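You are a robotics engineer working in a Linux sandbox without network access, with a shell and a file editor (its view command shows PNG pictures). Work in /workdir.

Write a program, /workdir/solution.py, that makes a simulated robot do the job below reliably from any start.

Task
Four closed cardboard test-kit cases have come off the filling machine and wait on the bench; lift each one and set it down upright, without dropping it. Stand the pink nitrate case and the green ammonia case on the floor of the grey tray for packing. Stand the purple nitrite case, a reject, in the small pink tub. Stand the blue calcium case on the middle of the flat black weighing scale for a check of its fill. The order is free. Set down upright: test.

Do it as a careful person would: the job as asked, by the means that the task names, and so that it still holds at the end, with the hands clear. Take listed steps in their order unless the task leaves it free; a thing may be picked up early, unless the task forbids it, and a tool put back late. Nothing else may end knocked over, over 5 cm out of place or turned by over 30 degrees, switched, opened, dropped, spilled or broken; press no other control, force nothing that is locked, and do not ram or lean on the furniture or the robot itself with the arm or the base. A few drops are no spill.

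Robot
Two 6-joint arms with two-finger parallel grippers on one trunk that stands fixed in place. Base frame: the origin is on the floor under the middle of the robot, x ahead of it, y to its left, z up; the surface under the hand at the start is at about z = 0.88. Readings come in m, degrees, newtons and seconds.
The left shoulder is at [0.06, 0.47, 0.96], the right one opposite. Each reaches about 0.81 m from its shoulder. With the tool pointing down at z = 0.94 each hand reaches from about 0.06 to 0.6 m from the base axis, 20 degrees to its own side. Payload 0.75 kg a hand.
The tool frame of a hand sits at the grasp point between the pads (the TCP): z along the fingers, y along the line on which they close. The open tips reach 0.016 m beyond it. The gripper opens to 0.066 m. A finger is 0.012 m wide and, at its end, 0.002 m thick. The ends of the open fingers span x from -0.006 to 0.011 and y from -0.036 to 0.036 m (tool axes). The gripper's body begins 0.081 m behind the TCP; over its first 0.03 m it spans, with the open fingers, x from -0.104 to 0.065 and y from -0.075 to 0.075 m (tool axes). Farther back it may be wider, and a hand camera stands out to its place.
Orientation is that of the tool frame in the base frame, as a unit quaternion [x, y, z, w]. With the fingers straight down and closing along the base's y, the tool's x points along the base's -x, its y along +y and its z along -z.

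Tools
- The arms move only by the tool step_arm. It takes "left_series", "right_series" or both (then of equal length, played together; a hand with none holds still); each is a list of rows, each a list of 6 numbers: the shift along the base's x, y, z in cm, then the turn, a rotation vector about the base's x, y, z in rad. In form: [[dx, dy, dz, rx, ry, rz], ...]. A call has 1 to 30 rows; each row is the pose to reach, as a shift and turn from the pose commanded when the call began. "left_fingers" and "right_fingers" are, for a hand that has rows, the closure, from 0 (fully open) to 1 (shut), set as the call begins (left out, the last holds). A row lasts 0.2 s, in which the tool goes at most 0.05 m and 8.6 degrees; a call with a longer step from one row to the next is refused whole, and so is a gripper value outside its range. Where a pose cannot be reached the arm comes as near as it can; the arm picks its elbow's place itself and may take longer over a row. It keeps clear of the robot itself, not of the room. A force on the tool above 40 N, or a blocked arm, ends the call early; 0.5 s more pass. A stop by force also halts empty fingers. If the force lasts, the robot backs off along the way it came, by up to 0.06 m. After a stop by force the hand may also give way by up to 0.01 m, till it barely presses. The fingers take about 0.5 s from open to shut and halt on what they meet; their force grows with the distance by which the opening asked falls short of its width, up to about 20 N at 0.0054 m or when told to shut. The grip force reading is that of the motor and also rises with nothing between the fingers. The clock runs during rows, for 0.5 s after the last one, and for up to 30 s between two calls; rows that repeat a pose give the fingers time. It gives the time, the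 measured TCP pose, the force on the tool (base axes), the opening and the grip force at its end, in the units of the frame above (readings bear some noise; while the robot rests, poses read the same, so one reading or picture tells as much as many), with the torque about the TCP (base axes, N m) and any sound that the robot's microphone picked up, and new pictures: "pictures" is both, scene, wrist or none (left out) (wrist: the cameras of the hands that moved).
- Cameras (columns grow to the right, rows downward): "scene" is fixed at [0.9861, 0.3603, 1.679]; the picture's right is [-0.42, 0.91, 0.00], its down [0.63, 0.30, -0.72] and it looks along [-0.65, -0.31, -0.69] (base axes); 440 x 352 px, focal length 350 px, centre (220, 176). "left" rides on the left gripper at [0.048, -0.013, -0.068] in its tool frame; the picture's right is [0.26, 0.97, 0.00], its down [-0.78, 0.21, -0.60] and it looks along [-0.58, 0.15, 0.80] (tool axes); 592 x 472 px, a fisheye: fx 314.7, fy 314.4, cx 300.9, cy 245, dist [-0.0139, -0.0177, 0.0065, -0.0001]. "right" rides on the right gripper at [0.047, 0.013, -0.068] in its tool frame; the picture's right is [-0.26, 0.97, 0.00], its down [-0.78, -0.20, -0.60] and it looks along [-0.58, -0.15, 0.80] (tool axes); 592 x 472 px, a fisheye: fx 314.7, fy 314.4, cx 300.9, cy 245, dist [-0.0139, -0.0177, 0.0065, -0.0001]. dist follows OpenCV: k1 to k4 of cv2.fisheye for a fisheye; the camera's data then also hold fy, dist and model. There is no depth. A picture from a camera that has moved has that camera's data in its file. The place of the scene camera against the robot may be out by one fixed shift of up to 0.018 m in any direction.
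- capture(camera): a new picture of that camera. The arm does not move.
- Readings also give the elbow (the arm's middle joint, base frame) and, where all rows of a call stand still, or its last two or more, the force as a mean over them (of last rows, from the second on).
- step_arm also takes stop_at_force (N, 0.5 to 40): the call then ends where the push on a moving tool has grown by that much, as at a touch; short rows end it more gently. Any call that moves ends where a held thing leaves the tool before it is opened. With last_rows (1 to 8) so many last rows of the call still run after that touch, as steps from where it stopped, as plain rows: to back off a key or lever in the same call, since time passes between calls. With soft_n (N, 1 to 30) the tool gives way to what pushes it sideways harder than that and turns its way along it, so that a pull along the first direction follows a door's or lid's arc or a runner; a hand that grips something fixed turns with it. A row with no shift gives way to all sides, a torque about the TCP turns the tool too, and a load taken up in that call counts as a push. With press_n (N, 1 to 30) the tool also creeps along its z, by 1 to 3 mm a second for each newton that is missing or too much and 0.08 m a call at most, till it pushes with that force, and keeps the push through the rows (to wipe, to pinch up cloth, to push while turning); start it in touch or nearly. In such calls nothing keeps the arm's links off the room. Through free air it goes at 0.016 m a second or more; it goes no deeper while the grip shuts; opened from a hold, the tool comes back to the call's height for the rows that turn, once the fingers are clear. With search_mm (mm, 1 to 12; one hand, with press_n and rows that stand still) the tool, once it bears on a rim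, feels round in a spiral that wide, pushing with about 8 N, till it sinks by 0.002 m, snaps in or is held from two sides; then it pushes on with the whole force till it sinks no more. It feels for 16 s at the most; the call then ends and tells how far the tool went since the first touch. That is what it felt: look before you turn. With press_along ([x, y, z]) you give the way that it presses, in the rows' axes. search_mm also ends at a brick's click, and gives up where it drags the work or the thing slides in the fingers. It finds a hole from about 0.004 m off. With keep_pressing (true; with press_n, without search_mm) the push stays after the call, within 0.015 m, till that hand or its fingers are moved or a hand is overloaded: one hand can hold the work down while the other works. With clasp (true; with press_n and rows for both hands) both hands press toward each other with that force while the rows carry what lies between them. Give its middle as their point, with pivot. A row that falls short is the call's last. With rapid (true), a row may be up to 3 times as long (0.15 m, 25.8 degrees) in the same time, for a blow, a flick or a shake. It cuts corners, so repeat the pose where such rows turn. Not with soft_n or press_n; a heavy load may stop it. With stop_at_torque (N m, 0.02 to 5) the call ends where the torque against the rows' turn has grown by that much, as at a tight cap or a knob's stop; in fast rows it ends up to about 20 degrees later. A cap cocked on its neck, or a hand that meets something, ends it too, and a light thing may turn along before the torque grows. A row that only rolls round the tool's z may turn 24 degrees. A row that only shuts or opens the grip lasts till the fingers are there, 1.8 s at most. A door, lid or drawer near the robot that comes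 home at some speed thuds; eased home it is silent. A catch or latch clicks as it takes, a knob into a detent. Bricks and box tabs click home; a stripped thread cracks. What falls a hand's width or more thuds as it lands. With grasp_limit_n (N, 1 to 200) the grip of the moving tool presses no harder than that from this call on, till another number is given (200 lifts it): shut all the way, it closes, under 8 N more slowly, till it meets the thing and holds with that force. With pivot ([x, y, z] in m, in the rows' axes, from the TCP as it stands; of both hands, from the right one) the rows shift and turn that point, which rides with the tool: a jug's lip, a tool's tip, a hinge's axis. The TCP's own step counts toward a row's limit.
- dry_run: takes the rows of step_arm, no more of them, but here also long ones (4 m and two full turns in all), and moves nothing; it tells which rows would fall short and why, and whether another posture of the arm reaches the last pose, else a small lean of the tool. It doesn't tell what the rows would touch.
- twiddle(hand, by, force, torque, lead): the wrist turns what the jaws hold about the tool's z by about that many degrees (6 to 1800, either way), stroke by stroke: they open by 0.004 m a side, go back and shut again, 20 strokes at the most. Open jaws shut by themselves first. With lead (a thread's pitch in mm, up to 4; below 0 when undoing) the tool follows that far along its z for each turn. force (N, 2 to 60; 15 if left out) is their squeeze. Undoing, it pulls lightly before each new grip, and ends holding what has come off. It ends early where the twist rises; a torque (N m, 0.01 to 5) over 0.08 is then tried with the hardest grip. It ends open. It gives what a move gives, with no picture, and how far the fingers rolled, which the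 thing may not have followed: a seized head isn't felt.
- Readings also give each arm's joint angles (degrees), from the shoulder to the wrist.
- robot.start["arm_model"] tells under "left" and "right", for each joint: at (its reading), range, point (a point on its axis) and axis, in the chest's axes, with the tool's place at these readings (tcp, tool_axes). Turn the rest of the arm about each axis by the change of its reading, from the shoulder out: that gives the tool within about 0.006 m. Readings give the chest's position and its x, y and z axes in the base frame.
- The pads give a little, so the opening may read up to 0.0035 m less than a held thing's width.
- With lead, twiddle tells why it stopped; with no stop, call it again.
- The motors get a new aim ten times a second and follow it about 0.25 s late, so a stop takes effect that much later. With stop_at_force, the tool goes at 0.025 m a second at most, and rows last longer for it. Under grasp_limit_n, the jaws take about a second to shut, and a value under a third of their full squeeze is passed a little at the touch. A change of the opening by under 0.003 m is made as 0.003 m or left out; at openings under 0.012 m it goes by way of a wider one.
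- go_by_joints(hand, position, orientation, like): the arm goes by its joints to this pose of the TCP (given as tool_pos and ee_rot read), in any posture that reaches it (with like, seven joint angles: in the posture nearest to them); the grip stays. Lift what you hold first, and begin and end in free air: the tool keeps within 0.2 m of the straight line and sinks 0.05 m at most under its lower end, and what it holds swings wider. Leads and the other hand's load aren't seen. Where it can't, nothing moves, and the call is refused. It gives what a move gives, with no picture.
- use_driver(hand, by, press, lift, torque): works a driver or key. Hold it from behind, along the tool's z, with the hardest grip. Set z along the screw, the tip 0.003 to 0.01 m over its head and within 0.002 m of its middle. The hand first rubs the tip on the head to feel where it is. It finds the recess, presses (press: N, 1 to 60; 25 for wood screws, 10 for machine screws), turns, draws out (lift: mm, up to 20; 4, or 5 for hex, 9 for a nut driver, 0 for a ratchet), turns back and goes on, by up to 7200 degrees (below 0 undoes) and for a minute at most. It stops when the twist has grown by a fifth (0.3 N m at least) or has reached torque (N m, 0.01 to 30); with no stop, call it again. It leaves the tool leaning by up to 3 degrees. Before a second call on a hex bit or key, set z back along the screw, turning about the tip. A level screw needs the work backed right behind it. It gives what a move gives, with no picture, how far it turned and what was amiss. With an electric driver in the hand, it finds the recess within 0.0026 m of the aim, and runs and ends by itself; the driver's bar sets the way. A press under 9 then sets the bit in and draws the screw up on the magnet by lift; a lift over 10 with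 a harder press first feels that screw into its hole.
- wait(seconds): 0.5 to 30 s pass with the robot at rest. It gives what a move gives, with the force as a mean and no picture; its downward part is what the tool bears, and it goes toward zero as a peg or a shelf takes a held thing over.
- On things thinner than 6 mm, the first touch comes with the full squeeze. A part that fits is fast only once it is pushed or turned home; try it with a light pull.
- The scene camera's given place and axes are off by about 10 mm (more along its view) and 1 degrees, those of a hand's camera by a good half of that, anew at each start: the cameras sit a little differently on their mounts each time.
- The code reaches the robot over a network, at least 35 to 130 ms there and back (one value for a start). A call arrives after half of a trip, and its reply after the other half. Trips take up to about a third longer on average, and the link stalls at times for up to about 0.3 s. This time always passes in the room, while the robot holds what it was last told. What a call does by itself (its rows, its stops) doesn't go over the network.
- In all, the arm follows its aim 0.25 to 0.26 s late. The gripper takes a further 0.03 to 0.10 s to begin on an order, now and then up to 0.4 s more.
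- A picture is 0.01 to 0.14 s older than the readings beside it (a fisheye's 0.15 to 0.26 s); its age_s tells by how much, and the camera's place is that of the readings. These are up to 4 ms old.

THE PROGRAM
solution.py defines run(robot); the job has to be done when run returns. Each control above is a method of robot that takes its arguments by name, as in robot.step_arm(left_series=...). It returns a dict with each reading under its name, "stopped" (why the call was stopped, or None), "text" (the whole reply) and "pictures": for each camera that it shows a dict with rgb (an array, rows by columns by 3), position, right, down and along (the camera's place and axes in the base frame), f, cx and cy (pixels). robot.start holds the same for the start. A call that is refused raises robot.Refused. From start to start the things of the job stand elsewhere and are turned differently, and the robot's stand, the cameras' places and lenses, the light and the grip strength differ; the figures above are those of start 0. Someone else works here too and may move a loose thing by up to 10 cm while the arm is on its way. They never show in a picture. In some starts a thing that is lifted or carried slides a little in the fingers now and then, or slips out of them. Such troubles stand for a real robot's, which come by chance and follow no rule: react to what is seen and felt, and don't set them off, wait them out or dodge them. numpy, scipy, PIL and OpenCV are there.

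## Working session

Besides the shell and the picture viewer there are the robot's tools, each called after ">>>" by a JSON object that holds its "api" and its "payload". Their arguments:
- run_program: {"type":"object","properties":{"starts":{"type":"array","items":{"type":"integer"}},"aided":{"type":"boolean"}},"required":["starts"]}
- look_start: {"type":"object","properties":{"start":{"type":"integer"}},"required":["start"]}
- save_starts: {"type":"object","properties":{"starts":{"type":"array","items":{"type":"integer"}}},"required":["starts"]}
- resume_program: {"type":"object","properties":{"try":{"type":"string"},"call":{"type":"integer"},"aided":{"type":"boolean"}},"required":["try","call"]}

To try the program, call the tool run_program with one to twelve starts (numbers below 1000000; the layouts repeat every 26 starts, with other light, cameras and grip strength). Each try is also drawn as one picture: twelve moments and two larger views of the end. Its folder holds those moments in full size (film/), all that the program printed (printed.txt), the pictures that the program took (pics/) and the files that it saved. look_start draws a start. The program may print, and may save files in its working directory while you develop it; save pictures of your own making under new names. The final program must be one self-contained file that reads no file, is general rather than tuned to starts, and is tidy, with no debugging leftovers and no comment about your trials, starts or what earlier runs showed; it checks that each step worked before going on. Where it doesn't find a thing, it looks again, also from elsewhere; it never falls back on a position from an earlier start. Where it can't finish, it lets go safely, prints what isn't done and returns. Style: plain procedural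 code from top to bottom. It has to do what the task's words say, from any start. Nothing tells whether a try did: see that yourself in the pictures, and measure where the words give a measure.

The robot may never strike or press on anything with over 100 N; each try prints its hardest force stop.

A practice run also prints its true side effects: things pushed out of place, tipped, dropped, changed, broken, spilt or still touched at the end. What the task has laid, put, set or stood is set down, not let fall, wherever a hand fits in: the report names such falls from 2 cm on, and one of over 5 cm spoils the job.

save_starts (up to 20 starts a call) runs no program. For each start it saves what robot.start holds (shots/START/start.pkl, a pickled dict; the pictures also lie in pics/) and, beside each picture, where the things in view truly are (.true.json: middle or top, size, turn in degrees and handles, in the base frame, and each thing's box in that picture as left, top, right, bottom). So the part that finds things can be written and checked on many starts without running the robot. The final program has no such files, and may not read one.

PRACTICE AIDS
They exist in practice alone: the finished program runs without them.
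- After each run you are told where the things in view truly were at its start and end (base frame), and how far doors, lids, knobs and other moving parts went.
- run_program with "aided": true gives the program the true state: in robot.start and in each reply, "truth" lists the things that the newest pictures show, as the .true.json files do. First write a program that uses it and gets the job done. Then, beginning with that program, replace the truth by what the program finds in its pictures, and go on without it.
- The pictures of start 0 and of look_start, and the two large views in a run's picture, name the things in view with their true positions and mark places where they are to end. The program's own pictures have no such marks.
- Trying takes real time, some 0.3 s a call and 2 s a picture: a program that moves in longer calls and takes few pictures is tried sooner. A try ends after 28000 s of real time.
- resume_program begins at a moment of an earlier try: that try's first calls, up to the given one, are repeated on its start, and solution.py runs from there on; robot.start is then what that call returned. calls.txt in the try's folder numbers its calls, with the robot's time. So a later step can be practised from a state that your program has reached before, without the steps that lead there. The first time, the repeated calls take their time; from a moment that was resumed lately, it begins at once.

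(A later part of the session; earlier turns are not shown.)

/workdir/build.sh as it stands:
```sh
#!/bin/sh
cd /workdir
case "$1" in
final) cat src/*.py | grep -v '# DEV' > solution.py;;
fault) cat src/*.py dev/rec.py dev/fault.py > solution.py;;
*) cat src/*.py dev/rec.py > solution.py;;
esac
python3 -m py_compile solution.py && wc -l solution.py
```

>>> {"api": "run_program", "payload": {"starts": [235,236,237,238,239,240,241,242,243,244,245,246]}}

```text
start 235: the program ran to its end; ended at 253 s after 129 calls; force stops 0; side effects: none; picture: runs/024_start235/film.png
truly, at the start (base frame, m): nitrate test kit middle [0.368, -0.274, 0.94], turned 91.0 degrees; grey tray top [0.4, 0.0, 0.883], turned 90.0 degrees; ammonia test kit middle [0.282, 0.223, 0.94], turned -48.0 degrees; nitrite test kit middle [0.299, 0.397, 0.94], turned -68.0 degrees; pink tub top [0.476, 0.256, 0.883], turned 180.0 degrees; calcium test kit middle [0.467, -0.286, 0.94], turned -137.0 degrees; bench scale pan top [0.622, 0.0, 0.898], turned 90.0 degrees; grey tray middle [0.4, 0.0, 0.93], turned 90.0 degrees; pink tub middle [0.476, 0.256, 0.92], turned 180.0 degrees; drill driver direction switch middle [0.622, 0.288, 1.044], slid to -0.005 (shut -0.005, open 0.005); drill driver middle [0.628, 0.294, 1.02], turned -15.0 degrees; pencil middle [0.53, -0.17, 0.884], turned 95.0 degrees; drill driver trigger middle [0.634, 0.314, 1.033], slid to -0.0 (shut 0.0, open 0.008); assembly bench second drawer middle [0.445, 0.245, 0.768], slid to 0.0 (shut 0.0, open 0.34); drill battery middle [0.633, 0.312, 0.905], turned -15.0 degrees; drill driver chuck middle [0.652, 0.382, 1.08], turned to 0.0 degrees (shut 0.0, open 360.0)
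truly, at the end (base frame, m): nitrate test kit middle [0.401, -0.059, 0.944], turned -179.0 degrees; ammonia test kit middle [0.401, 0.06, 0.944], turned 0.0 degrees; nitrite test kit middle [0.478, 0.256, 0.944], turned 0.0 degrees; calcium test kit middle [0.622, 0.004, 0.958], turned -119.0 degrees; pink tub middle [0.478, 0.256, 0.92], turned 180.0 degrees; drill driver direction switch middle [0.622, 0.288, 1.044], slid to -0.005 (shut -0.005, open 0.005); drill driver chuck middle [0.652, 0.382, 1.08], turned to 0.0 degrees (shut 0.0, open 360.0); drill driver middle [0.628, 0.294, 1.02], turned -15.0 degrees; drill driver trigger middle [0.634, 0.314, 1.033], slid to -0.0 (shut 0.0, open 0.008)
truly, parts that move: drill driver direction switch slides from -5 (shut) to 5 (open) mm: -5 at the start, -5 to -5 on the way, -5 at the end; drill driver trigger slides from 0 (shut) to 8 (open) mm: -0 at the start, -0 to -0 on the way, -0 at the end; assembly bench second drawer slides from 0 (shut) to 340 (open) mm: 0 at the start, 0 to 0 on the way, 0 at the end; drill driver chuck turns from 0 (shut) to 360 (open) degrees: 0 at the start, 0 to 0 on the way, 0 at the end; bench scale tare button slides from 0 (shut) to 2 (open) mm: -0 at the start, -0 to -0 on the way, -0 at the end; assembly bench third drawer slides from 0 (shut) to 340 (open) mm: 0 at the start, 0 to 0 on the way, 0 at the end; assembly bench first drawer slides from 0 (shut) to 340 (open) mm: 0 at the start, 0 to 0 on the way, 0 at the end; butt hinge leaf turns from 0 (shut) to 175 (open) degrees: -0 at the start, -0 to -0 on the way, -0 at the end

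start 236: the program ran to its end; ended at 250 s after 127 calls; force stops 1, the hardest at 40 N; side effects: none; picture: runs/024_start236/film.png
truly, at the start (base frame, m): nitrate test kit middle [0.365, -0.257, 0.94], turned 173.0 degrees; grey tray top [0.336, -0.013, 0.883], turned 90.0 degrees; ammonia test kit middle [0.276, 0.263, 0.94], turned 100.0 degrees; nitrite test kit middle [0.273, 0.412, 0.94], turned 88.0 degrees; pink tub top [0.447, 0.261, 0.883], turned -10.0 degrees; calcium test kit middle [0.459, -0.372, 0.94], turned 151.0 degrees; bench scale pan top [0.622, 0.0, 0.898], turned 90.0 degrees; grey tray middle [0.336, -0.013, 0.93], turned 90.0 degrees; pink tub middle [0.447, 0.261, 0.92], turned -10.0 degrees; pencil middle [0.53, -0.17, 0.884], turned 95.0 degrees; assembly bench second drawer middle [0.445, 0.245, 0.768], slid to 0.0 (shut 0.0, open 0.34); drill driver direction switch middle [0.622, 0.288, 1.044], slid to -0.005 (shut -0.005, open 0.005); assembly bench third drawer middle [0.445, -0.245, 0.768], slid to 0.0 (shut 0.0, open 0.34); drill driver middle [0.628, 0.294, 1.02], turned -15.0 degrees; drill driver trigger middle [0.634, 0.314, 1.033], slid to -0.0 (shut 0.0, open 0.008); bench scale middle [0.64, 0.0, 0.889], turned 90.0 degrees
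truly, at the end (base frame, m): nitrate test kit middle [0.337, -0.071, 0.944], turned -179.0 degrees; ammonia test kit middle [0.337, 0.048, 0.944], turned 180.0 degrees; nitrite test kit middle [0.45, 0.261, 0.944], turned 170.0 degrees; pink tub top [0.449, 0.26, 0.883], turned -10.0 degrees; calcium test kit middle [0.625, 0.005, 0.958], turned -140.0 degrees; pink tub middle [0.449, 0.26, 0.92], turned -10.0 degrees; drill driver direction switch middle [0.622, 0.288, 1.044], slid to -0.005 (shut -0.005, open 0.005); drill driver middle [0.628, 0.294, 1.02], turned -15.0 degrees; drill driver chuck middle [0.652, 0.382, 1.08], turned to 0.0 degrees (shut 0.0, open 360.0); drill driver trigger middle [0.634, 0.314, 1.033], slid to -0.0 (shut 0.0, open 0.008)
truly, parts that move: assembly bench second drawer slides from 0 (shut) to 340 (open) mm: 0 at the start, 0 to 0 on the way, 0 at the end; drill driver direction switch slides from -5 (shut) to 5 (open) mm: -5 at the start, -5 to -5 on the way, -5 at the end; assembly bench third drawer slides from 0 (shut) to 340 (open) mm: 0 at the start, 0 to 0 on the way, 0 at the end; drill driver trigger slides from 0 (shut) to 8 (open) mm: -0 at the start, -0 to -0 on the way, -0 at the end; drill driver chuck turns from 0 (shut) to 360 (open) degrees: 0 at the start, 0 to 0 on the way, 0 at the end; bench scale tare button slides from 0 (shut) to 2 (open) mm: -0 at the start, -0 to -0 on the way, -0 at the end; spare ball valve handle turns from 0 (shut) to 90 (open) degrees: 0 at the start, 0 to 0 on the way, 0 at the end; butt hinge leaf turns from 0 (shut) to 175 (open) degrees: -0 at the start, -0 to -0 on the way, -0 at the end

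start 237: the program ran to its end; ended at 504 s after 294 calls; force stops 1, the hardest at 40 N; side effects: none; picture: runs/024_start237/film.png
truly, at the start (base frame, m): nitrate test kit middle [0.389, -0.31, 0.94], turned 75.0 degrees; grey tray top [0.375, -0.065, 0.883], turned 97.0 degrees; ammonia test kit middle [0.29, 0.151, 0.94], turned 147.0 degrees; nitrite test kit middle [0.366, 0.371, 0.94], turned -131.0 degrees; pink tub top [0.49, 0.204, 0.883], turned -86.0 degrees; calcium test kit middle [0.506, -0.383, 0.94], turned 5.0 degrees; bench scale pan top [0.622, -0.05, 0.898], turned 90.0 degrees; grey tray middle [0.375, -0.065, 0.93], turned 97.0 degrees; pink tub middle [0.49, 0.204, 0.92], turned -86.0 degrees; pencil middle [0.53, -0.22, 0.884], turned 95.0 degrees; drill driver direction switch middle [0.622, 0.238, 1.044], slid to -0.005 (shut -0.005, open 0.005); drill driver middle [0.628, 0.244, 1.02], turned -15.0 degrees; drill driver trigger middle [0.634, 0.264, 1.033], slid to -0.0 (shut 0.0, open 0.008); assembly bench second drawer middle [0.445, 0.195, 0.768], slid to 0.0 (shut 0.0, open 0.34); assembly bench third drawer middle [0.445, -0.295, 0.768], slid to 0.0 (shut 0.0, open 0.34); bench scale middle [0.64, -0.05, 0.889], turned 90.0 degrees
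truly, at the end (base frame, m): nitrate test kit middle [0.384, -0.121, 0.944], turned 7.0 degrees; grey tray top [0.376, -0.065, 0.883], turned 97.0 degrees; ammonia test kit middle [0.368, -0.008, 0.944], turned 96.0 degrees; nitrite test kit middle [0.49, 0.202, 0.944], turned 104.0 degrees; pink tub top [0.491, 0.203, 0.883], turned -86.0 degrees; calcium test kit middle [0.621, -0.047, 0.958], turned 40.0 degrees; bench scale pan top [0.622, -0.05, 0.898], turned 90.0 degrees; pink tub middle [0.491, 0.203, 0.92], turned -86.0 degrees; drill driver chuck middle [0.652, 0.332, 1.08], turned to 0.0 degrees (shut 0.0, open 360.0); drill driver direction switch middle [0.622, 0.238, 1.044], slid to -0.005 (shut -0.005, open 0.005); drill driver trigger middle [0.634, 0.264, 1.033], slid to -0.0 (shut 0.0, open 0.008); drill driver middle [0.628, 0.244, 1.02], turned -15.0 degrees
truly, parts that move: drill driver direction switch slides from -5 (shut) to 5 (open) mm: -5 at the start, -5 to -5 on the way, -5 at the end; drill driver trigger slides from 0 (shut) to 8 (open) mm: -0 at the start, -0 to -0 on the way, -0 at the end; assembly bench second drawer slides from 0 (shut) to 340 (open) mm: 0 at the start, 0 to 0 on the way, 0 at the end; assembly bench third drawer slides from 0 (shut) to 340 (open) mm: 0 at the start, 0 to 0 on the way, 0 at the end; drill driver chuck turns from 0 (shut) to 360 (open) degrees: 0 at the start, 0 to 0 on the way, 0 at the end; drill driver battery release button slides from 0 (shut) to 4 (open) mm: -0 at the start, -0 to -0 on the way, -0 at the end; bench scale tare button slides from 0 (shut) to 2 (open) mm: -0 at the start, -0 to -0 on the way, -0 at the end; spare ball valve handle turns from 0 (shut) to 90 (open) degrees: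 0 at the start, 0 to 0 on the way, 0 at the end

start 238: the program ran to its end; ended at 322 s after 168 calls; force stops 7, the hardest at 40 N; side effects: none; picture: runs/024_start238/film.png
truly, at the start (base frame, m): nitrate test kit middle [0.292, -0.301, 0.94], turned 11.0 degrees; grey tray top [0.365, 0.05, 0.883], turned -1.0 degrees; ammonia test kit middle [0.276, 0.301, 0.94], turned -69.0 degrees; nitrite test kit middle [0.377, 0.473, 0.94], turned 144.0 degrees; pink tub top [0.442, 0.298, 0.883], turned 178.0 degrees; calcium test kit middle [0.488, -0.165, 0.94], turned -48.0 degrees; bench scale pan top [0.622, 0.05, 0.898], turned 90.0 degrees; pink tub middle [0.442, 0.298, 0.92], turned 178.0 degrees; grey tray middle [0.365, 0.05, 0.93], turned -1.0 degrees; drill driver direction switch middle [0.622, 0.338, 1.044], slid to -0.005 (shut -0.005, open 0.005); drill driver middle [0.628, 0.344, 1.02], turned -15.0 degrees; drill driver trigger middle [0.634, 0.364, 1.033], slid to -0.0 (shut 0.0, open 0.008); drill driver chuck middle [0.652, 0.432, 1.08], turned to 0.0 degrees (shut 0.0, open 360.0); pencil middle [0.532, -0.12, 0.884], turned 97.0 degrees; drill battery middle [0.633, 0.362, 0.905], turned -15.0 degrees; drill driver battery release button middle [0.648, 0.416, 0.912], slid to -0.0 (shut 0.0, open 0.004)
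truly, at the end (base frame, m): nitrate test kit middle [0.422, 0.05, 0.944], turned 69.0 degrees; ammonia test kit middle [0.31, 0.049, 0.944], turned -92.0 degrees; nitrite test kit middle [0.446, 0.3, 0.944], turned 178.0 degrees; calcium test kit middle [0.623, 0.051, 0.958], turned 41.0 degrees; bench scale pan top [0.622, 0.05, 0.898], turned 90.0 degrees; pink tub middle [0.444, 0.297, 0.92], turned 178.0 degrees; drill driver direction switch middle [0.622, 0.338, 1.044], slid to -0.005 (shut -0.005, open 0.005); drill driver middle [0.628, 0.344, 1.02], turned -15.0 degrees; drill driver trigger middle [0.634, 0.364, 1.033], slid to -0.0 (shut 0.0, open 0.008); drill driver chuck middle [0.652, 0.432, 1.08], turned to 0.0 degrees (shut 0.0, open 360.0); grey tray middle [0.365, 0.05, 0.93], turned -1.0 degrees
truly, parts that move: drill driver direction switch slides from -5 (shut) to 5 (open) mm: -5 at the start, -5 to -5 on the way, -5 at the end; drill driver trigger slides from 0 (shut) to 8 (open) mm: -0 at the start, -0 to -0 on the way, -0 at the end; drill driver chuck turns from 0 (shut) to 360 (open) degrees: 0 at the start, 0 to 0 on the way, 0 at the end; drill driver battery release button slides from 0 (shut) to 4 (open) mm: -0 at the start, -0 to -0 on the way, -0 at the end; assembly bench third drawer slides from 0 (shut) to 340 (open) mm: 0 at the start, 0 to 0 on the way, 0 at the end; assembly bench second drawer slides from 0 (shut) to 340 (open) mm: 0 at the start, 0 to 0 on the way, 0 at the end; bench scale tare button slides from 0 (shut) to 2 (open) mm: -0 at the start, -0 to -0 on the way, -0 at the end; spare drill battery release button slides from 0 (shut) to 4 (open) mm: -0 at the start, -0 to -0 on the way, -0 at the end

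start 239: the program ran to its end; ended at 258 s after 135 calls; force stops 0; side effects: none; picture: runs/024_start239/film.png
truly, at the start (base frame, m): nitrate test kit middle [0.29, -0.339, 0.94], turned 16.0 degrees; grey tray top [0.383, -0.05, 0.883], turned 81.0 degrees; ammonia test kit middle [0.298, 0.215, 0.94], turned -49.0 degrees; nitrite test kit middle [0.352, 0.33, 0.94], turned -37.0 degrees; pink tub top [0.45, 0.2, 0.883], turned -180.0 degrees; calcium test kit middle [0.479, -0.309, 0.94], turned 130.0 degrees; bench scale pan top [0.622, -0.05, 0.898], turned 90.0 degrees; grey tray middle [0.383, -0.05, 0.93], turned 81.0 degrees; pink tub middle [0.45, 0.2, 0.92], turned -180.0 degrees; pencil middle [0.53, -0.22, 0.884], turned 95.0 degrees; drill driver direction switch middle [0.622, 0.238, 1.044], slid to -0.005 (shut -0.005, open 0.005); drill driver middle [0.628, 0.244, 1.02], turned -15.0 degrees; drill driver trigger middle [0.634, 0.264, 1.033], slid to -0.0 (shut 0.0, open 0.008); assembly bench second drawer middle [0.445, 0.195, 0.768], slid to 0.0 (shut 0.0, open 0.34); assembly bench third drawer middle [0.445, -0.295, 0.768], slid to 0.0 (shut 0.0, open 0.34); bench scale middle [0.64, -0.05, 0.889], turned 90.0 degrees
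truly, at the end (base frame, m): nitrate test kit middle [0.376, -0.105, 0.944], turned -9.0 degrees; ammonia test kit middle [0.394, 0.008, 0.944], turned -29.0 degrees; nitrite test kit middle [0.452, 0.197, 0.944], turned 1.0 degrees; calcium test kit middle [0.622, -0.047, 0.958], turned -140.0 degrees; bench scale pan top [0.622, -0.05, 0.898], turned 90.0 degrees; pink tub middle [0.451, 0.199, 0.92], turned 180.0 degrees; drill driver chuck middle [0.652, 0.332, 1.08], turned to 0.0 degrees (shut 0.0, open 360.0); drill driver direction switch middle [0.622, 0.238, 1.044], slid to -0.005 (shut -0.005, open 0.005); drill driver trigger middle [0.634, 0.264, 1.033], slid to -0.0 (shut 0.0, open 0.008); drill driver middle [0.628, 0.244, 1.02], turned -15.0 degrees
truly, parts that move: drill driver direction switch slides from -5 (shut) to 5 (open) mm: -5 at the start, -5 to -5 on the way, -5 at the end; drill driver trigger slides from 0 (shut) to 8 (open) mm: -0 at the start, -0 to -0 on the way, -0 at the end; assembly bench second drawer slides from 0 (shut) to 340 (open) mm: 0 at the start, 0 to 0 on the way, 0 at the end; assembly bench third drawer slides from 0 (shut) to 340 (open) mm: 0 at the start, 0 to 0 on the way, 0 at the end; drill driver chuck turns from 0 (shut) to 360 (open) degrees: 0 at the start, 0 to 0 on the way, 0 at the end; drill driver battery release button slides from 0 (shut) to 4 (open) mm: -0 at the start, -0 to -0 on the way, -0 at the end; bench scale tare button slides from 0 (shut) to 2 (open) mm: -0 at the start, -0 to -0 on the way, -0 at the end; spare ball valve handle turns from 0 (shut) to 90 (open) degrees: 0 at the start, 0 to 0 on the way, 0 at the end

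start 240: the program ran to its end; ended at 234 s after 126 calls; force stops 1, the hardest at 40 N; side effects: none; picture: runs/024_start240/film.png
truly, at the start (base frame, m): nitrate test kit middle [0.307, -0.312, 0.94], turned 9.0 degrees; grey tray top [0.412, -0.079, 0.883], turned -89.0 degrees; ammonia test kit middle [0.314, 0.168, 0.94], turned 106.0 degrees; nitrite test kit middle [0.284, 0.4, 0.94], turned 179.0 degrees; pink tub top [0.466, 0.191, 0.883], turned 172.0 degrees; calcium test kit middle [0.426, -0.348, 0.94], turned -161.0 degrees; bench scale pan top [0.622, -0.05, 0.898], turned 90.0 degrees; grey tray middle [0.412, -0.079, 0.93], turned -89.0 degrees; pink tub middle [0.466, 0.191, 0.92], turned 172.0 degrees; pencil middle [0.53, -0.22, 0.884], turned 95.0 degrees; drill driver direction switch middle [0.621, 0.238, 1.044], slid to -0.005 (shut -0.005, open 0.005); assembly bench second drawer middle [0.445, 0.195, 0.768], slid to 0.0 (shut 0.0, open 0.34); drill driver middle [0.628, 0.244, 1.02], turned -15.0 degrees; drill driver trigger middle [0.634, 0.265, 1.033], slid to -0.0 (shut 0.0, open 0.008); assembly bench third drawer middle [0.445, -0.295, 0.768], slid to 0.0 (shut 0.0, open 0.34); bench scale middle [0.64, -0.05, 0.889], turned 90.0 degrees
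truly, at the end (base frame, m): nitrate test kit middle [0.417, -0.134, 0.944], turned 2.0 degrees; ammonia test kit middle [0.411, -0.023, 0.944], turned 141.0 degrees; nitrite test kit middle [0.47, 0.187, 0.944], turned 171.0 degrees; calcium test kit middle [0.623, -0.045, 0.958], turned -139.0 degrees; pink tub middle [0.468, 0.19, 0.92], turned 172.0 degrees; drill driver chuck middle [0.652, 0.332, 1.08], turned to 0.0 degrees (shut 0.0, open 360.0); drill driver direction switch middle [0.621, 0.238, 1.044], slid to -0.005 (shut -0.005, open 0.005); drill driver trigger middle [0.634, 0.265, 1.033], slid to -0.0 (shut 0.0, open 0.008); drill driver middle [0.628, 0.244, 1.02], turned -15.0 degrees
truly, parts that move: drill driver direction switch slides from -5 (shut) to 5 (open) mm: -5 at the start, -5 to -5 on the way, -5 at the end; assembly bench second drawer slides from 0 (shut) to 340 (open) mm: 0 at the start, 0 to 0 on the way, 0 at the end; drill driver trigger slides from 0 (shut) to 8 (open) mm: -0 at the start, -0 to -0 on the way, -0 at the end; assembly bench third drawer slides from 0 (shut) to 340 (open) mm: 0 at the start, 0 to 0 on the way, 0 at the end; drill driver chuck turns from 0 (shut) to 360 (open) degrees: 0 at the start, 0 to 0 on the way, 0 at the end; bench scale tare button slides from 0 (shut) to 2 (open) mm: -0 at the start, -0 to -0 on the way, -0 at the end; moisture meter power switch turns from -7 (shut) to 7 (open) degrees: -7 at the start, -7 to -7 on the way, -7 at the end; spare ball valve handle turns from 0 (shut) to 90 (open) degrees: 0 at the start, 0 to 0 on the way, 0 at the end

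start 241: the program ran to its end; ended at 250 s after 135 calls; force stops 0; side effects: none; picture: runs/024_start241/film.png
truly, at the start (base frame, m): nitrate test kit middle [0.307, -0.295, 0.94], turned 120.0 degrees; grey tray top [0.331, -0.077, 0.883], turned 93.0 degrees; ammonia test kit middle [0.297, 0.185, 0.94], turned 36.0 degrees; nitrite test kit middle [0.359, 0.358, 0.94], turned -15.0 degrees; pink tub top [0.45, 0.2, 0.883], turned -180.0 degrees; calcium test kit middle [0.451, -0.393, 0.94], turned -159.0 degrees; bench scale pan top [0.622, -0.05, 0.898], turned 90.0 degrees; grey tray middle [0.331, -0.077, 0.93], turned 93.0 degrees; pink tub middle [0.45, 0.2, 0.92], turned -180.0 degrees; pencil middle [0.53, -0.22, 0.884], turned 95.0 degrees; assembly bench second drawer middle [0.445, 0.195, 0.768], slid to 0.0 (shut 0.0, open 0.34); drill driver direction switch middle [0.621, 0.238, 1.044], slid to -0.005 (shut -0.005, open 0.005); drill driver middle [0.628, 0.244, 1.02], turned -15.0 degrees; drill driver trigger middle [0.634, 0.265, 1.033], slid to -0.0 (shut 0.0, open 0.008); assembly bench third drawer middle [0.445, -0.295, 0.768], slid to 0.0 (shut 0.0, open 0.34); bench scale middle [0.64, -0.05, 0.889], turned 90.0 degrees
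truly, at the end (base frame, m): nitrate test kit middle [0.334, -0.133, 0.944], turned 3.0 degrees; grey tray top [0.332, -0.077, 0.883], turned 93.0 degrees; ammonia test kit middle [0.327, -0.022, 0.944], turned -87.0 degrees; nitrite test kit middle [0.453, 0.199, 0.944], turned 1.0 degrees; calcium test kit middle [0.624, -0.049, 0.958], turned -141.0 degrees; pink tub middle [0.452, 0.199, 0.92], turned -180.0 degrees; grey tray middle [0.332, -0.077, 0.93], turned 93.0 degrees; drill driver chuck middle [0.652, 0.332, 1.08], turned to 0.0 degrees (shut 0.0, open 360.0); drill driver direction switch middle [0.621, 0.238, 1.044], slid to -0.005 (shut -0.005, open 0.005); drill driver trigger middle [0.634, 0.265, 1.033], slid to -0.0 (shut 0.0, open 0.008); drill driver middle [0.628, 0.244, 1.02], turned -15.0 degrees
truly, parts that move: assembly bench second drawer slides from 0 (shut) to 340 (open) mm: 0 at the start, 0 to 0 on the way, 0 at the end; drill driver direction switch slides from -5 (shut) to 5 (open) mm: -5 at the start, -5 to -5 on the way, -5 at the end; drill driver trigger slides from 0 (shut) to 8 (open) mm: -0 at the start, -0 to -0 on the way, -0 at the end; assembly bench third drawer slides from 0 (shut) to 340 (open) mm: 0 at the start, 0 to 0 on the way, 0 at the end; drill driver chuck turns from 0 (shut) to 360 (open) degrees: 0 at the start, 0 to 0 on the way, 0 at the end; drill driver battery release button slides from 0 (shut) to 4 (open) mm: -0 at the start, -0 to -0 on the way, -0 at the end; assembly bench fourth drawer slides from 0 (shut) to 340 (open) mm: 0 at the start, 0 to 0 on the way, 0 at the end; spare ball valve handle turns from 0 (shut) to 90 (open) degrees: 0 at the start, 0 to 0 on the way, 0 at the end

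start 242: the program ran to its end; ended at 260 s after 141 calls; force stops 0; side effects: none; picture: runs/024_start242/film.png
truly, at the start (base frame, m): nitrate test kit middle [0.4, -0.359, 0.94], turned -35.0 degrees; grey tray top [0.421, -0.08, 0.883], turned 88.0 degrees; ammonia test kit middle [0.35, 0.17, 0.94], turned 90.0 degrees; nitrite test kit middle [0.434, 0.336, 0.94], turned 177.0 degrees; pink tub top [0.5, 0.2, 0.883], turned -180.0 degrees; calcium test kit middle [0.529, -0.413, 0.94], turned -64.0 degrees; bench scale pan top [0.672, -0.05, 0.898], turned 90.0 degrees; grey tray middle [0.421, -0.08, 0.93], turned 88.0 degrees; pink tub middle [0.5, 0.2, 0.92], turned -180.0 degrees; assembly bench second drawer middle [0.495, 0.195, 0.768], slid to 0.0 (shut 0.0, open 0.34); pencil middle [0.58, -0.22, 0.884], turned 95.0 degrees; drill driver direction switch middle [0.672, 0.238, 1.044], slid to -0.005 (shut -0.005, open 0.005); drill driver middle [0.678, 0.244, 1.02], turned -15.0 degrees
truly, at the end (base frame, m): nitrate test kit middle [0.419, -0.139, 0.944], turned -2.0 degrees; grey tray top [0.422, -0.08, 0.883], turned 88.0 degrees; ammonia test kit middle [0.426, -0.025, 0.944], turned 138.0 degrees; nitrite test kit middle [0.504, 0.199, 0.944], turned -179.0 degrees; calcium test kit middle [0.68, -0.05, 0.958], turned 49.0 degrees; bench scale pan top [0.672, -0.05, 0.898], turned 90.0 degrees; pink tub middle [0.503, 0.2, 0.92], turned 180.0 degrees
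truly, parts that move: assembly bench second drawer slides from 0 (shut) to 340 (open) mm: 0 at the start, 0 to 0 on the way, 0 at the end; drill driver direction switch slides from -5 (shut) to 5 (open) mm: -5 at the start, -5 to -5 on the way, -5 at the end; drill driver chuck turns from 0 (shut) to 360 (open) degrees: 0 at the start, 0 to 0 on the way, 0 at the end; drill driver trigger slides from 0 (shut) to 8 (open) mm: -0 at the start, -0 to -0 on the way, -0 at the end; assembly bench third drawer slides from 0 (shut) to 340 (open) mm: 0 at the start, 0 to 0 on the way, 0 at the end; spare ball valve handle turns from 0 (shut) to 90 (open) degrees: 0 at the start, 0 to 0 on the way, 0 at the end; assembly bench fourth drawer slides from 0 (shut) to 340 (open) mm: 0 at the start, 0 to 0 on the way, 0 at the end; bench scale tare button slides from 0 (shut) to 2 (open) mm: -0 at the start, -0 to -0 on the way, -0 at the end

start 243: the program ran to its end; ended at 254 s after 131 calls; force stops 0; side effects: none; picture: runs/024_start243/film.png
truly, at the start (base frame, m): nitrate test kit middle [0.315, -0.288, 0.94], turned -45.0 degrees; grey tray top [0.391, -0.008, 0.883], turned 88.0 degrees; ammonia test kit middle [0.302, 0.265, 0.94], turned 106.0 degrees; nitrite test kit middle [0.304, 0.383, 0.94], turned 129.0 degrees; pink tub top [0.462, 0.258, 0.883], turned -92.0 degrees; calcium test kit middle [0.446, -0.243, 0.94], turned -163.0 degrees; bench scale pan top [0.622, 0.0, 0.898], turned 90.0 degrees; grey tray middle [0.391, -0.008, 0.93], turned 88.0 degrees; pink tub middle [0.462, 0.258, 0.92], turned -92.0 degrees; drill driver direction switch middle [0.622, 0.288, 1.044], slid to -0.005 (shut -0.005, open 0.005);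 pencil middle [0.53, -0.17, 0.884], turned 95.0 degrees; drill driver middle [0.628, 0.294, 1.02], turned -15.0 degrees; assembly bench second drawer middle [0.445, 0.245, 0.768], slid to 0.0 (shut 0.0, open 0.34); drill driver trigger middle [0.634, 0.314, 1.033], slid to -0.0 (shut 0.0, open 0.008); drill driver chuck middle [0.652, 0.382, 1.08], turned to 0.0 degrees (shut 0.0, open 360.0); drill battery middle [0.633, 0.312, 0.905], turned -15.0 degrees
truly, at the end (base frame, m): nitrate test kit middle [0.389, -0.066, 0.944], turned -3.0 degrees; ammonia test kit middle [0.394, 0.049, 0.944], turned 178.0 degrees; nitrite test kit middle [0.466, 0.255, 0.944], turned 89.0 degrees; pink tub top [0.463, 0.257, 0.883], turned -92.0 degrees; calcium test kit middle [0.626, 0.0, 0.958], turned -121.0 degrees; pink tub middle [0.463, 0.257, 0.92], turned -92.0 degrees; drill driver direction switch middle [0.622, 0.288, 1.044], slid to -0.005 (shut -0.005, open 0.005); drill driver chuck middle [0.652, 0.382, 1.08], turned to 0.0 degrees (shut 0.0, open 360.0); drill driver middle [0.628, 0.294, 1.02], turned -15.0 degrees; drill driver trigger middle [0.634, 0.314, 1.033], slid to -0.0 (shut 0.0, open 0.008)
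truly, parts that move: drill driver direction switch slides from -5 (shut) to 5 (open) mm: -5 at the start, -5 to -5 on the way, -5 at the end; assembly bench second drawer slides from 0 (shut) to 340 (open) mm: 0 at the start, 0 to 0 on the way, 0 at the end; drill driver trigger slides from 0 (shut) to 8 (open) mm: -0 at the start, -0 to -0 on the way, -0 at the end; drill driver chuck turns from 0 (shut) to 360 (open) degrees: 0 at the start, 0 to 0 on the way, 0 at the end; assembly bench third drawer slides from 0 (shut) to 340 (open) mm: 0 at the start, 0 to 0 on the way, 0 at the end; assembly bench fourth drawer slides from 0 (shut) to 340 (open) mm: 0 at the start, 0 to 0 on the way, 0 at the end; bench scale tare button slides from 0 (shut) to 2 (open) mm: -0 at the start, -0 to -0 on the way, -0 at the end; spare ball valve handle turns from 0 (shut) to 90 (open) degrees: 0 at the start, 0 to 0 on the way, 0 at the end

start 244: the program ran to its end; ended at 254 s after 133 calls; force stops 0; side effects: none; picture: runs/024_start244/film.png
truly, at the start (base frame, m): nitrate test kit middle [0.324, -0.333, 0.94], turned -34.0 degrees; grey tray top [0.4, 0.0, 0.883], turned 90.0 degrees; ammonia test kit middle [0.306, 0.239, 0.94], turned 90.0 degrees; nitrite test kit middle [0.302, 0.427, 0.94], turned -16.0 degrees; pink tub top [0.441, 0.27, 0.883], turned 91.0 degrees; calcium test kit middle [0.444, -0.205, 0.94], turned -170.0 degrees; bench scale pan top [0.622, 0.0, 0.898], turned 90.0 degrees; grey tray middle [0.4, 0.0, 0.93], turned 90.0 degrees; pink tub middle [0.441, 0.27, 0.92], turned 91.0 degrees; pencil middle [0.53, -0.17, 0.884], turned 95.0 degrees; assembly bench third drawer middle [0.445, -0.245, 0.768],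 slid to 0.0 (shut 0.0, open 0.34); drill driver direction switch middle [0.622, 0.288, 1.044], slid to -0.005 (shut -0.005, open 0.005); drill driver middle [0.628, 0.294, 1.02], turned -15.0 degrees; assembly bench second drawer middle [0.445, 0.245, 0.768], slid to 0.0 (shut 0.0, open 0.34); bench scale middle [0.64, 0.0, 0.889], turned 90.0 degrees; drill driver trigger middle [0.634, 0.314, 1.033], slid to -0.0 (shut 0.0, open 0.008)
truly, at the end (base frame, m): nitrate test kit middle [0.402, -0.056, 0.944], turned 1.0 degrees; grey tray top [0.4, 0.0, 0.883], turned 90.0 degrees; ammonia test kit middle [0.4, 0.059, 0.944], turned 180.0 degrees; nitrite test kit middle [0.441, 0.27, 0.944], turned -87.0 degrees; pink tub top [0.442, 0.269, 0.883], turned 91.0 degrees; calcium test kit middle [0.623, 0.0, 0.958], turned -129.0 degrees; bench scale pan top [0.622, 0.0, 0.898], turned 90.0 degrees; pink tub middle [0.442, 0.269, 0.92], turned 91.0 degrees; drill driver direction switch middle [0.622, 0.288, 1.044], slid to -0.005 (shut -0.005, open 0.005); drill driver chuck middle [0.652, 0.382, 1.08], turned to 0.0 degrees (shut 0.0, open 360.0); drill driver middle [0.628, 0.294, 1.02], turned -15.0 degrees; drill driver trigger middle [0.634, 0.314, 1.033], slid to -0.0 (shut 0.0, open 0.008)
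truly, parts that move: assembly bench third drawer slides from 0 (shut) to 340 (open) mm: 0 at the start, 0 to 0 on the way, 0 at the end; drill driver direction switch slides from -5 (shut) to 5 (open) mm: -5 at the start, -5 to -5 on the way, -5 at the end; assembly bench second drawer slides from 0 (shut) to 340 (open) mm: 0 at the start, 0 to 0 on the way, 0 at the end; drill driver trigger slides from 0 (shut) to 8 (open) mm: -0 at the start, -0 to -0 on the way, -0 at the end; drill driver chuck turns from 0 (shut) to 360 (open) degrees: 0 at the start, 0 to 0 on the way, 0 at the end; assembly bench fourth drawer slides from 0 (shut) to 340 (open) mm: 0 at the start, 0 to 0 on the way, 0 at the end; spare ball valve handle turns from 0 (shut) to 90 (open) degrees: 0 at the start, 0 to 0 on the way, 0 at the end; bench scale tare button slides from 0 (shut) to 2 (open) mm: -0 at the start, -0 to -0 on the way, -0 at the end

start 245: the program ran to its end; ended at 242 s after 131 calls; force stops 1, the hardest at 40 N; side effects: none; picture: runs/024_start245/film.png
truly, at the start (base frame, m): nitrate test kit middle [0.365, -0.343, 0.94], turned -172.0 degrees; grey tray top [0.4, 0.0, 0.883], turned 90.0 degrees; ammonia test kit middle [0.288, 0.19, 0.94], turned -176.0 degrees; nitrite test kit middle [0.277, 0.36, 0.94], turned 102.0 degrees; pink tub top [0.442, 0.288, 0.883], turned 178.0 degrees; calcium test kit middle [0.513, -0.319, 0.94], turned 87.0 degrees; grey tray middle [0.4, 0.0, 0.93], turned 90.0 degrees; pink tub middle [0.442, 0.288, 0.92], turned 178.0 degrees; pencil middle [0.53, -0.17, 0.884], turned 95.0 degrees; assembly bench second drawer middle [0.445, 0.245, 0.768], slid to 0.0 (shut 0.0, open 0.34); assembly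 bench third drawer middle [0.445, -0.245, 0.768], slid to 0.0 (shut 0.0, open 0.34); drill driver direction switch middle [0.622, 0.288, 1.044], slid to -0.005 (shut -0.005, open 0.005); drill driver middle [0.628, 0.294, 1.02], turned -15.0 degrees; drill driver trigger middle [0.634, 0.314, 1.033], slid to -0.0 (shut 0.0, open 0.008); bench scale middle [0.64, 0.0, 0.889], turned 90.0 degrees
truly, at the end (base frame, m): nitrate test kit middle [0.401, -0.058, 0.944], turned -180.0 degrees; ammonia test kit middle [0.401, 0.06, 0.944], turned 180.0 degrees; nitrite test kit middle [0.445, 0.287, 0.944], turned 178.0 degrees; pink tub top [0.444, 0.287, 0.883], turned 178.0 degrees; calcium test kit middle [0.621, -0.002, 0.958], turned 52.0 degrees; pink tub middle [0.444, 0.287, 0.92], turned 178.0 degrees; drill driver direction switch middle [0.622, 0.288, 1.044], slid to -0.005 (shut -0.005, open 0.005); drill driver chuck middle [0.652, 0.382, 1.08], turned to 0.0 degrees (shut 0.0, open 360.0); drill driver middle [0.628, 0.294, 1.02], turned -15.0 degrees; drill driver trigger middle [0.634, 0.314, 1.033], slid to -0.0 (shut 0.0, open 0.008)
truly, parts that move: assembly bench second drawer slides from 0 (shut) to 340 (open) mm: 0 at the start, 0 to 0 on the way, 0 at the end; assembly bench third drawer slides from 0 (shut) to 340 (open) mm: 0 at the start, 0 to 0 on the way, 0 at the end; drill driver direction switch slides from -5 (shut) to 5 (open) mm: -5 at the start, -5 to -5 on the way, -5 at the end; drill driver trigger slides from 0 (shut) to 8 (open) mm: -0 at the start, -0 to -0 on the way, -0 at the end; drill driver chuck turns from 0 (shut) to 360 (open) degrees: 0 at the start, 0 to 0 on the way, 0 at the end; spare ball valve handle turns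 from 0 (shut) to 90 (open) degrees: 0 at the start, 0 to 0 on the way, 0 at the end; hot glue gun trigger slides from 0 (shut) to 12 (open) mm: -0 at the start, -0 to -0 on the way, -0 at the end; hot glue gun power switch turns from -7 (shut) to 7 (open) degrees: -7 at the start, -7 to -7 on the way, -7 at the end

start 246: the program ran to its end; ended at 263 s after 136 calls; force stops 0; side effects: none; picture: runs/024_start246/film.png
truly, at the start (base frame, m): nitrate test kit middle [0.3, -0.239, 0.94], turned -97.0 degrees; grey tray top [0.4, 0.0, 0.883], turned 90.0 degrees; ammonia test kit middle [0.292, 0.238, 0.94], turned 49.0 degrees; nitrite test kit middle [0.326, 0.464, 0.94], turned 60.0 degrees; pink tub top [0.466, 0.315, 0.883], turned -2.0 degrees; calcium test kit middle [0.511, -0.367, 0.94], turned 109.0 degrees; bench scale pan top [0.622, 0.0, 0.898], turned 90.0 degrees; grey tray middle [0.4, 0.0, 0.93], turned 90.0 degrees; pink tub middle [0.466, 0.315, 0.92], turned -2.0 degrees; drill driver direction switch middle [0.622, 0.288, 1.044], slid to -0.005 (shut -0.005, open 0.005); pencil middle [0.53, -0.17, 0.884], turned 95.0 degrees; drill driver middle [0.628, 0.294, 1.02], turned -15.0 degrees; drill driver trigger middle [0.634, 0.314, 1.033], slid to -0.0 (shut 0.0, open 0.008); assembly bench second drawer middle [0.445, 0.245, 0.768], slid to 0.0 (shut 0.0, open 0.34); drill driver chuck middle [0.652, 0.382, 1.08], turned to 0.0 degrees (shut 0.0, open 360.0); drill battery middle [0.633, 0.312, 0.905], turned -15.0 degrees
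truly, at the end (base frame, m): nitrate test kit middle [0.4, -0.057, 0.944], turned -180.0 degrees; grey tray top [0.4, 0.0, 0.883], turned 90.0 degrees; ammonia test kit middle [0.403, 0.057, 0.944], turned 180.0 degrees; nitrite test kit middle [0.472, 0.315, 0.944], turned -2.0 degrees; calcium test kit middle [0.621, -0.001, 0.958], turned -130.0 degrees; bench scale pan top [0.622, 0.0, 0.898], turned 90.0 degrees; pink tub middle [0.469, 0.314, 0.92], turned -2.0 degrees; drill driver direction switch middle [0.622, 0.288, 1.044], slid to -0.005 (shut -0.005, open 0.005); drill driver chuck middle [0.652, 0.382, 1.08], turned to 0.0 degrees (shut 0.0, open 360.0); drill driver middle [0.628, 0.294, 1.02], turned -15.0 degrees; drill driver trigger middle [0.634, 0.314, 1.033], slid to -0.0 (shut 0.0, open 0.008)
truly, parts that move: drill driver direction switch slides from -5 (shut) to 5 (open) mm: -5 at the start, -5 to -5 on the way, -5 at the end; drill driver trigger slides from 0 (shut) to 8 (open) mm: -0 at the start, -0 to -0 on the way, -0 at the end; assembly bench second drawer slides from 0 (shut) to 340 (open) mm: 0 at the start, 0 to 0 on the way, 0 at the end; drill driver chuck turns from 0 (shut) to 360 (open) degrees: 0 at the start, 0 to 0 on the way, 0 at the end; assembly bench third drawer slides from 0 (shut) to 340 (open) mm: 0 at the start, 0 to 0 on the way, 0 at the end; spare ball valve handle turns from 0 (shut) to 90 (open) degrees: 0 at the start, 0 to 0 on the way, 0 at the end; hot glue gun power switch turns from -7 (shut) to 7 (open) degrees: -7 at the start, -7 to -7 on the way, -7 at the end; hot glue gun trigger slides from 0 (shut) to 12 (open) mm: -0 at the start, -0 to -0 on the way, -0 at the end
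```

View /workdir/runs/024_start237/film.png

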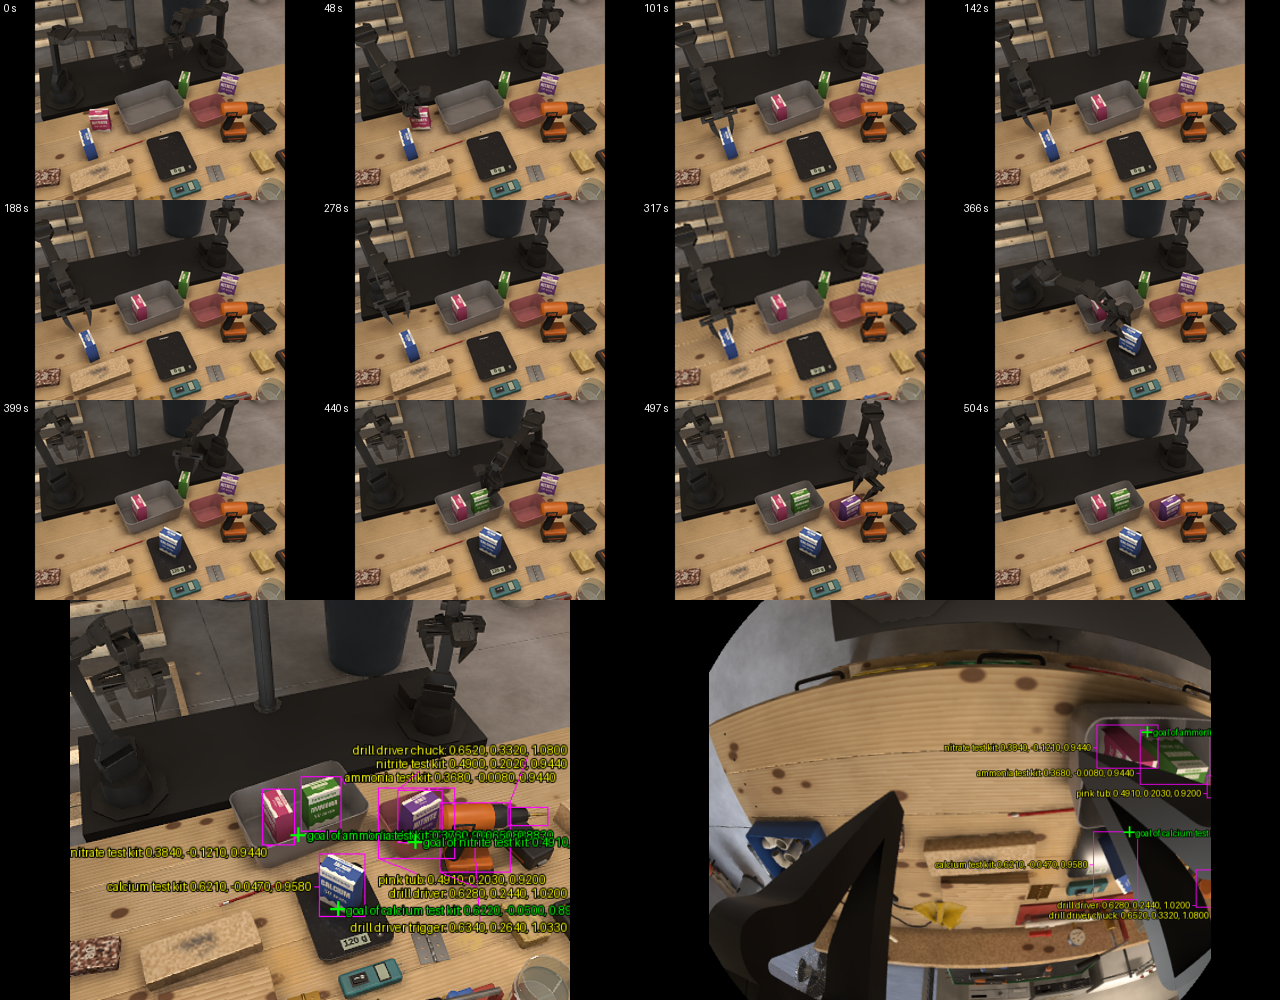

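```bash
cd /workdir && ./build.sh && cat runs/024_start237/printed.txt runs/024_start238/printed.txt; cat runs/024_start2*/printed.txt | wc -c; head -5 runs/024_start238/calls.txt
```

```text
1416 solution.py
0
1 3.6 s step_arm
2 4.4 s step_arm
3 7.4 s step_arm
4 8.2 s step_arm
5 10.9 s step_arm
```

>>> {"api": "run_program", "payload": {"starts": [237,238]}}

```text
start 237: the program ran to its end; ended at 348 s after 197 calls; force stops 1, the hardest at 40 N; side effects: none; picture: runs/025_start237/film.png
truly, at the start (base frame, m): nitrate test kit middle [0.389, -0.31, 0.94], turned 75.0 degrees; grey tray top [0.375, -0.065, 0.883], turned 97.0 degrees; ammonia test kit middle [0.29, 0.151, 0.94], turned 147.0 degrees; nitrite test kit middle [0.366, 0.371, 0.94], turned -131.0 degrees; pink tub top [0.49, 0.204, 0.883], turned -86.0 degrees; calcium test kit middle [0.506, -0.383, 0.94], turned 5.0 degrees; bench scale pan top [0.622, -0.05, 0.898], turned 90.0 degrees; grey tray middle [0.375, -0.065, 0.93], turned 97.0 degrees; pink tub middle [0.49, 0.204, 0.92], turned -86.0 degrees; pencil middle [0.53, -0.22, 0.884], turned 95.0 degrees; drill driver direction switch middle [0.622, 0.238, 1.044], slid to -0.005 (shut -0.005, open 0.005); drill driver middle [0.628, 0.244, 1.02], turned -15.0 degrees; drill driver trigger middle [0.634, 0.264, 1.033], slid to -0.0 (shut 0.0, open 0.008); assembly bench second drawer middle [0.445, 0.195, 0.768], slid to 0.0 (shut 0.0, open 0.34); assembly bench third drawer middle [0.445, -0.295, 0.768], slid to 0.0 (shut 0.0, open 0.34); bench scale middle [0.64, -0.05, 0.889], turned 90.0 degrees
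truly, at the end (base frame, m): nitrate test kit middle [0.384, -0.121, 0.944], turned 7.0 degrees; grey tray top [0.376, -0.065, 0.883], turned 97.0 degrees; ammonia test kit middle [0.369, -0.006, 0.944], turned 97.0 degrees; nitrite test kit middle [0.491, 0.203, 0.944], turned 105.0 degrees; pink tub top [0.491, 0.203, 0.883], turned -86.0 degrees; calcium test kit middle [0.619, -0.047, 0.958], turned 40.0 degrees; bench scale pan top [0.622, -0.05, 0.898], turned 90.0 degrees; pink tub middle [0.491, 0.203, 0.92], turned -86.0 degrees; drill driver chuck middle [0.652, 0.332, 1.08], turned to 0.0 degrees (shut 0.0, open 360.0); drill driver direction switch middle [0.622, 0.238, 1.044], slid to -0.005 (shut -0.005, open 0.005); drill driver trigger middle [0.634, 0.264, 1.033], slid to -0.0 (shut 0.0, open 0.008); drill driver middle [0.628, 0.244, 1.02], turned -15.0 degrees
truly, parts that move: drill driver direction switch slides from -5 (shut) to 5 (open) mm: -5 at the start, -5 to -5 on the way, -5 at the end; drill driver trigger slides from 0 (shut) to 8 (open) mm: -0 at the start, -0 to -0 on the way, -0 at the end; assembly bench second drawer slides from 0 (shut) to 340 (open) mm: 0 at the start, 0 to 0 on the way, 0 at the end; assembly bench third drawer slides from 0 (shut) to 340 (open) mm: 0 at the start, 0 to 0 on the way, 0 at the end; drill driver chuck turns from 0 (shut) to 360 (open) degrees: 0 at the start, 0 to 0 on the way, 0 at the end; bench scale tare button slides from 0 (shut) to 2 (open) mm: -0 at the start, -0 to -0 on the way, -0 at the end; spare ball valve handle turns from 0 (shut) to 90 (open) degrees: 0 at the start, 0 to 0 on the way, 0 at the end; moisture meter power switch turns from -7 (shut) to 7 (open) degrees: -7 at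 the start, -7 to -7 on the way, -7 at the end

start 238: the program ran to its end; ended at 266 s after 148 calls; force stops 6, the hardest at 40 N; side effects: none; picture: runs/025_start238/film.png
truly, at the start (base frame, m): nitrate test kit middle [0.292, -0.301, 0.94], turned 11.0 degrees; grey tray top [0.365, 0.05, 0.883], turned -1.0 degrees; ammonia test kit middle [0.276, 0.301, 0.94], turned -69.0 degrees; nitrite test kit middle [0.377, 0.473, 0.94], turned 144.0 degrees; pink tub top [0.442, 0.298, 0.883], turned 178.0 degrees; calcium test kit middle [0.488, -0.165, 0.94], turned -48.0 degrees; bench scale pan top [0.622, 0.05, 0.898], turned 90.0 degrees; pink tub middle [0.442, 0.298, 0.92], turned 178.0 degrees; grey tray middle [0.365, 0.05, 0.93], turned -1.0 degrees; drill driver direction switch middle [0.622, 0.338, 1.044], slid to -0.005 (shut -0.005, open 0.005); drill driver middle [0.628, 0.344, 1.02], turned -15.0 degrees; drill driver trigger middle [0.634, 0.364, 1.033], slid to -0.0 (shut 0.0, open 0.008); drill driver chuck middle [0.652, 0.432, 1.08], turned to 0.0 degrees (shut 0.0, open 360.0); pencil middle [0.532, -0.12, 0.884], turned 97.0 degrees; drill battery middle [0.633, 0.362, 0.905], turned -15.0 degrees; drill driver battery release button middle [0.648, 0.416, 0.912], slid to -0.0 (shut 0.0, open 0.004)
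truly, at the end (base frame, m): nitrate test kit middle [0.426, 0.051, 0.944], turned 69.0 degrees; ammonia test kit middle [0.31, 0.048, 0.944], turned -92.0 degrees; nitrite test kit middle [0.448, 0.297, 0.944], turned 178.0 degrees; calcium test kit middle [0.622, 0.047, 0.958], turned 40.0 degrees; bench scale pan top [0.622, 0.05, 0.898], turned 90.0 degrees; pink tub middle [0.444, 0.297, 0.92], turned 178.0 degrees; drill driver direction switch middle [0.622, 0.338, 1.044], slid to -0.005 (shut -0.005, open 0.005); drill driver middle [0.628, 0.344, 1.02], turned -15.0 degrees; drill driver trigger middle [0.634, 0.364, 1.033], slid to -0.0 (shut 0.0, open 0.008); drill driver chuck middle [0.652, 0.432, 1.08], turned to 0.0 degrees (shut 0.0, open 360.0); grey tray middle [0.365, 0.049, 0.93], turned -1.0 degrees
truly, parts that move: drill driver direction switch slides from -5 (shut) to 5 (open) mm: -5 at the start, -5 to -5 on the way, -5 at the end; drill driver trigger slides from 0 (shut) to 8 (open) mm: -0 at the start, -0 to -0 on the way, -0 at the end; drill driver chuck turns from 0 (shut) to 360 (open) degrees: 0 at the start, 0 to 0 on the way, 0 at the end; drill driver battery release button slides from 0 (shut) to 4 (open) mm: -0 at the start, -0 to -0 on the way, -0 at the end; assembly bench third drawer slides from 0 (shut) to 340 (open) mm: 0 at the start, 0 to 0 on the way, 0 at the end; assembly bench second drawer slides from 0 (shut) to 340 (open) mm: 0 at the start, 0 to 0 on the way, 0 at the end; bench scale tare button slides from 0 (shut) to 2 (open) mm: -0 at the start, -0 to -0 on the way, -0 at the end; spare drill battery release button slides from 0 (shut) to 4 (open) mm: -0 at the start, -0 to -0 on the way, -0 at the end
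```

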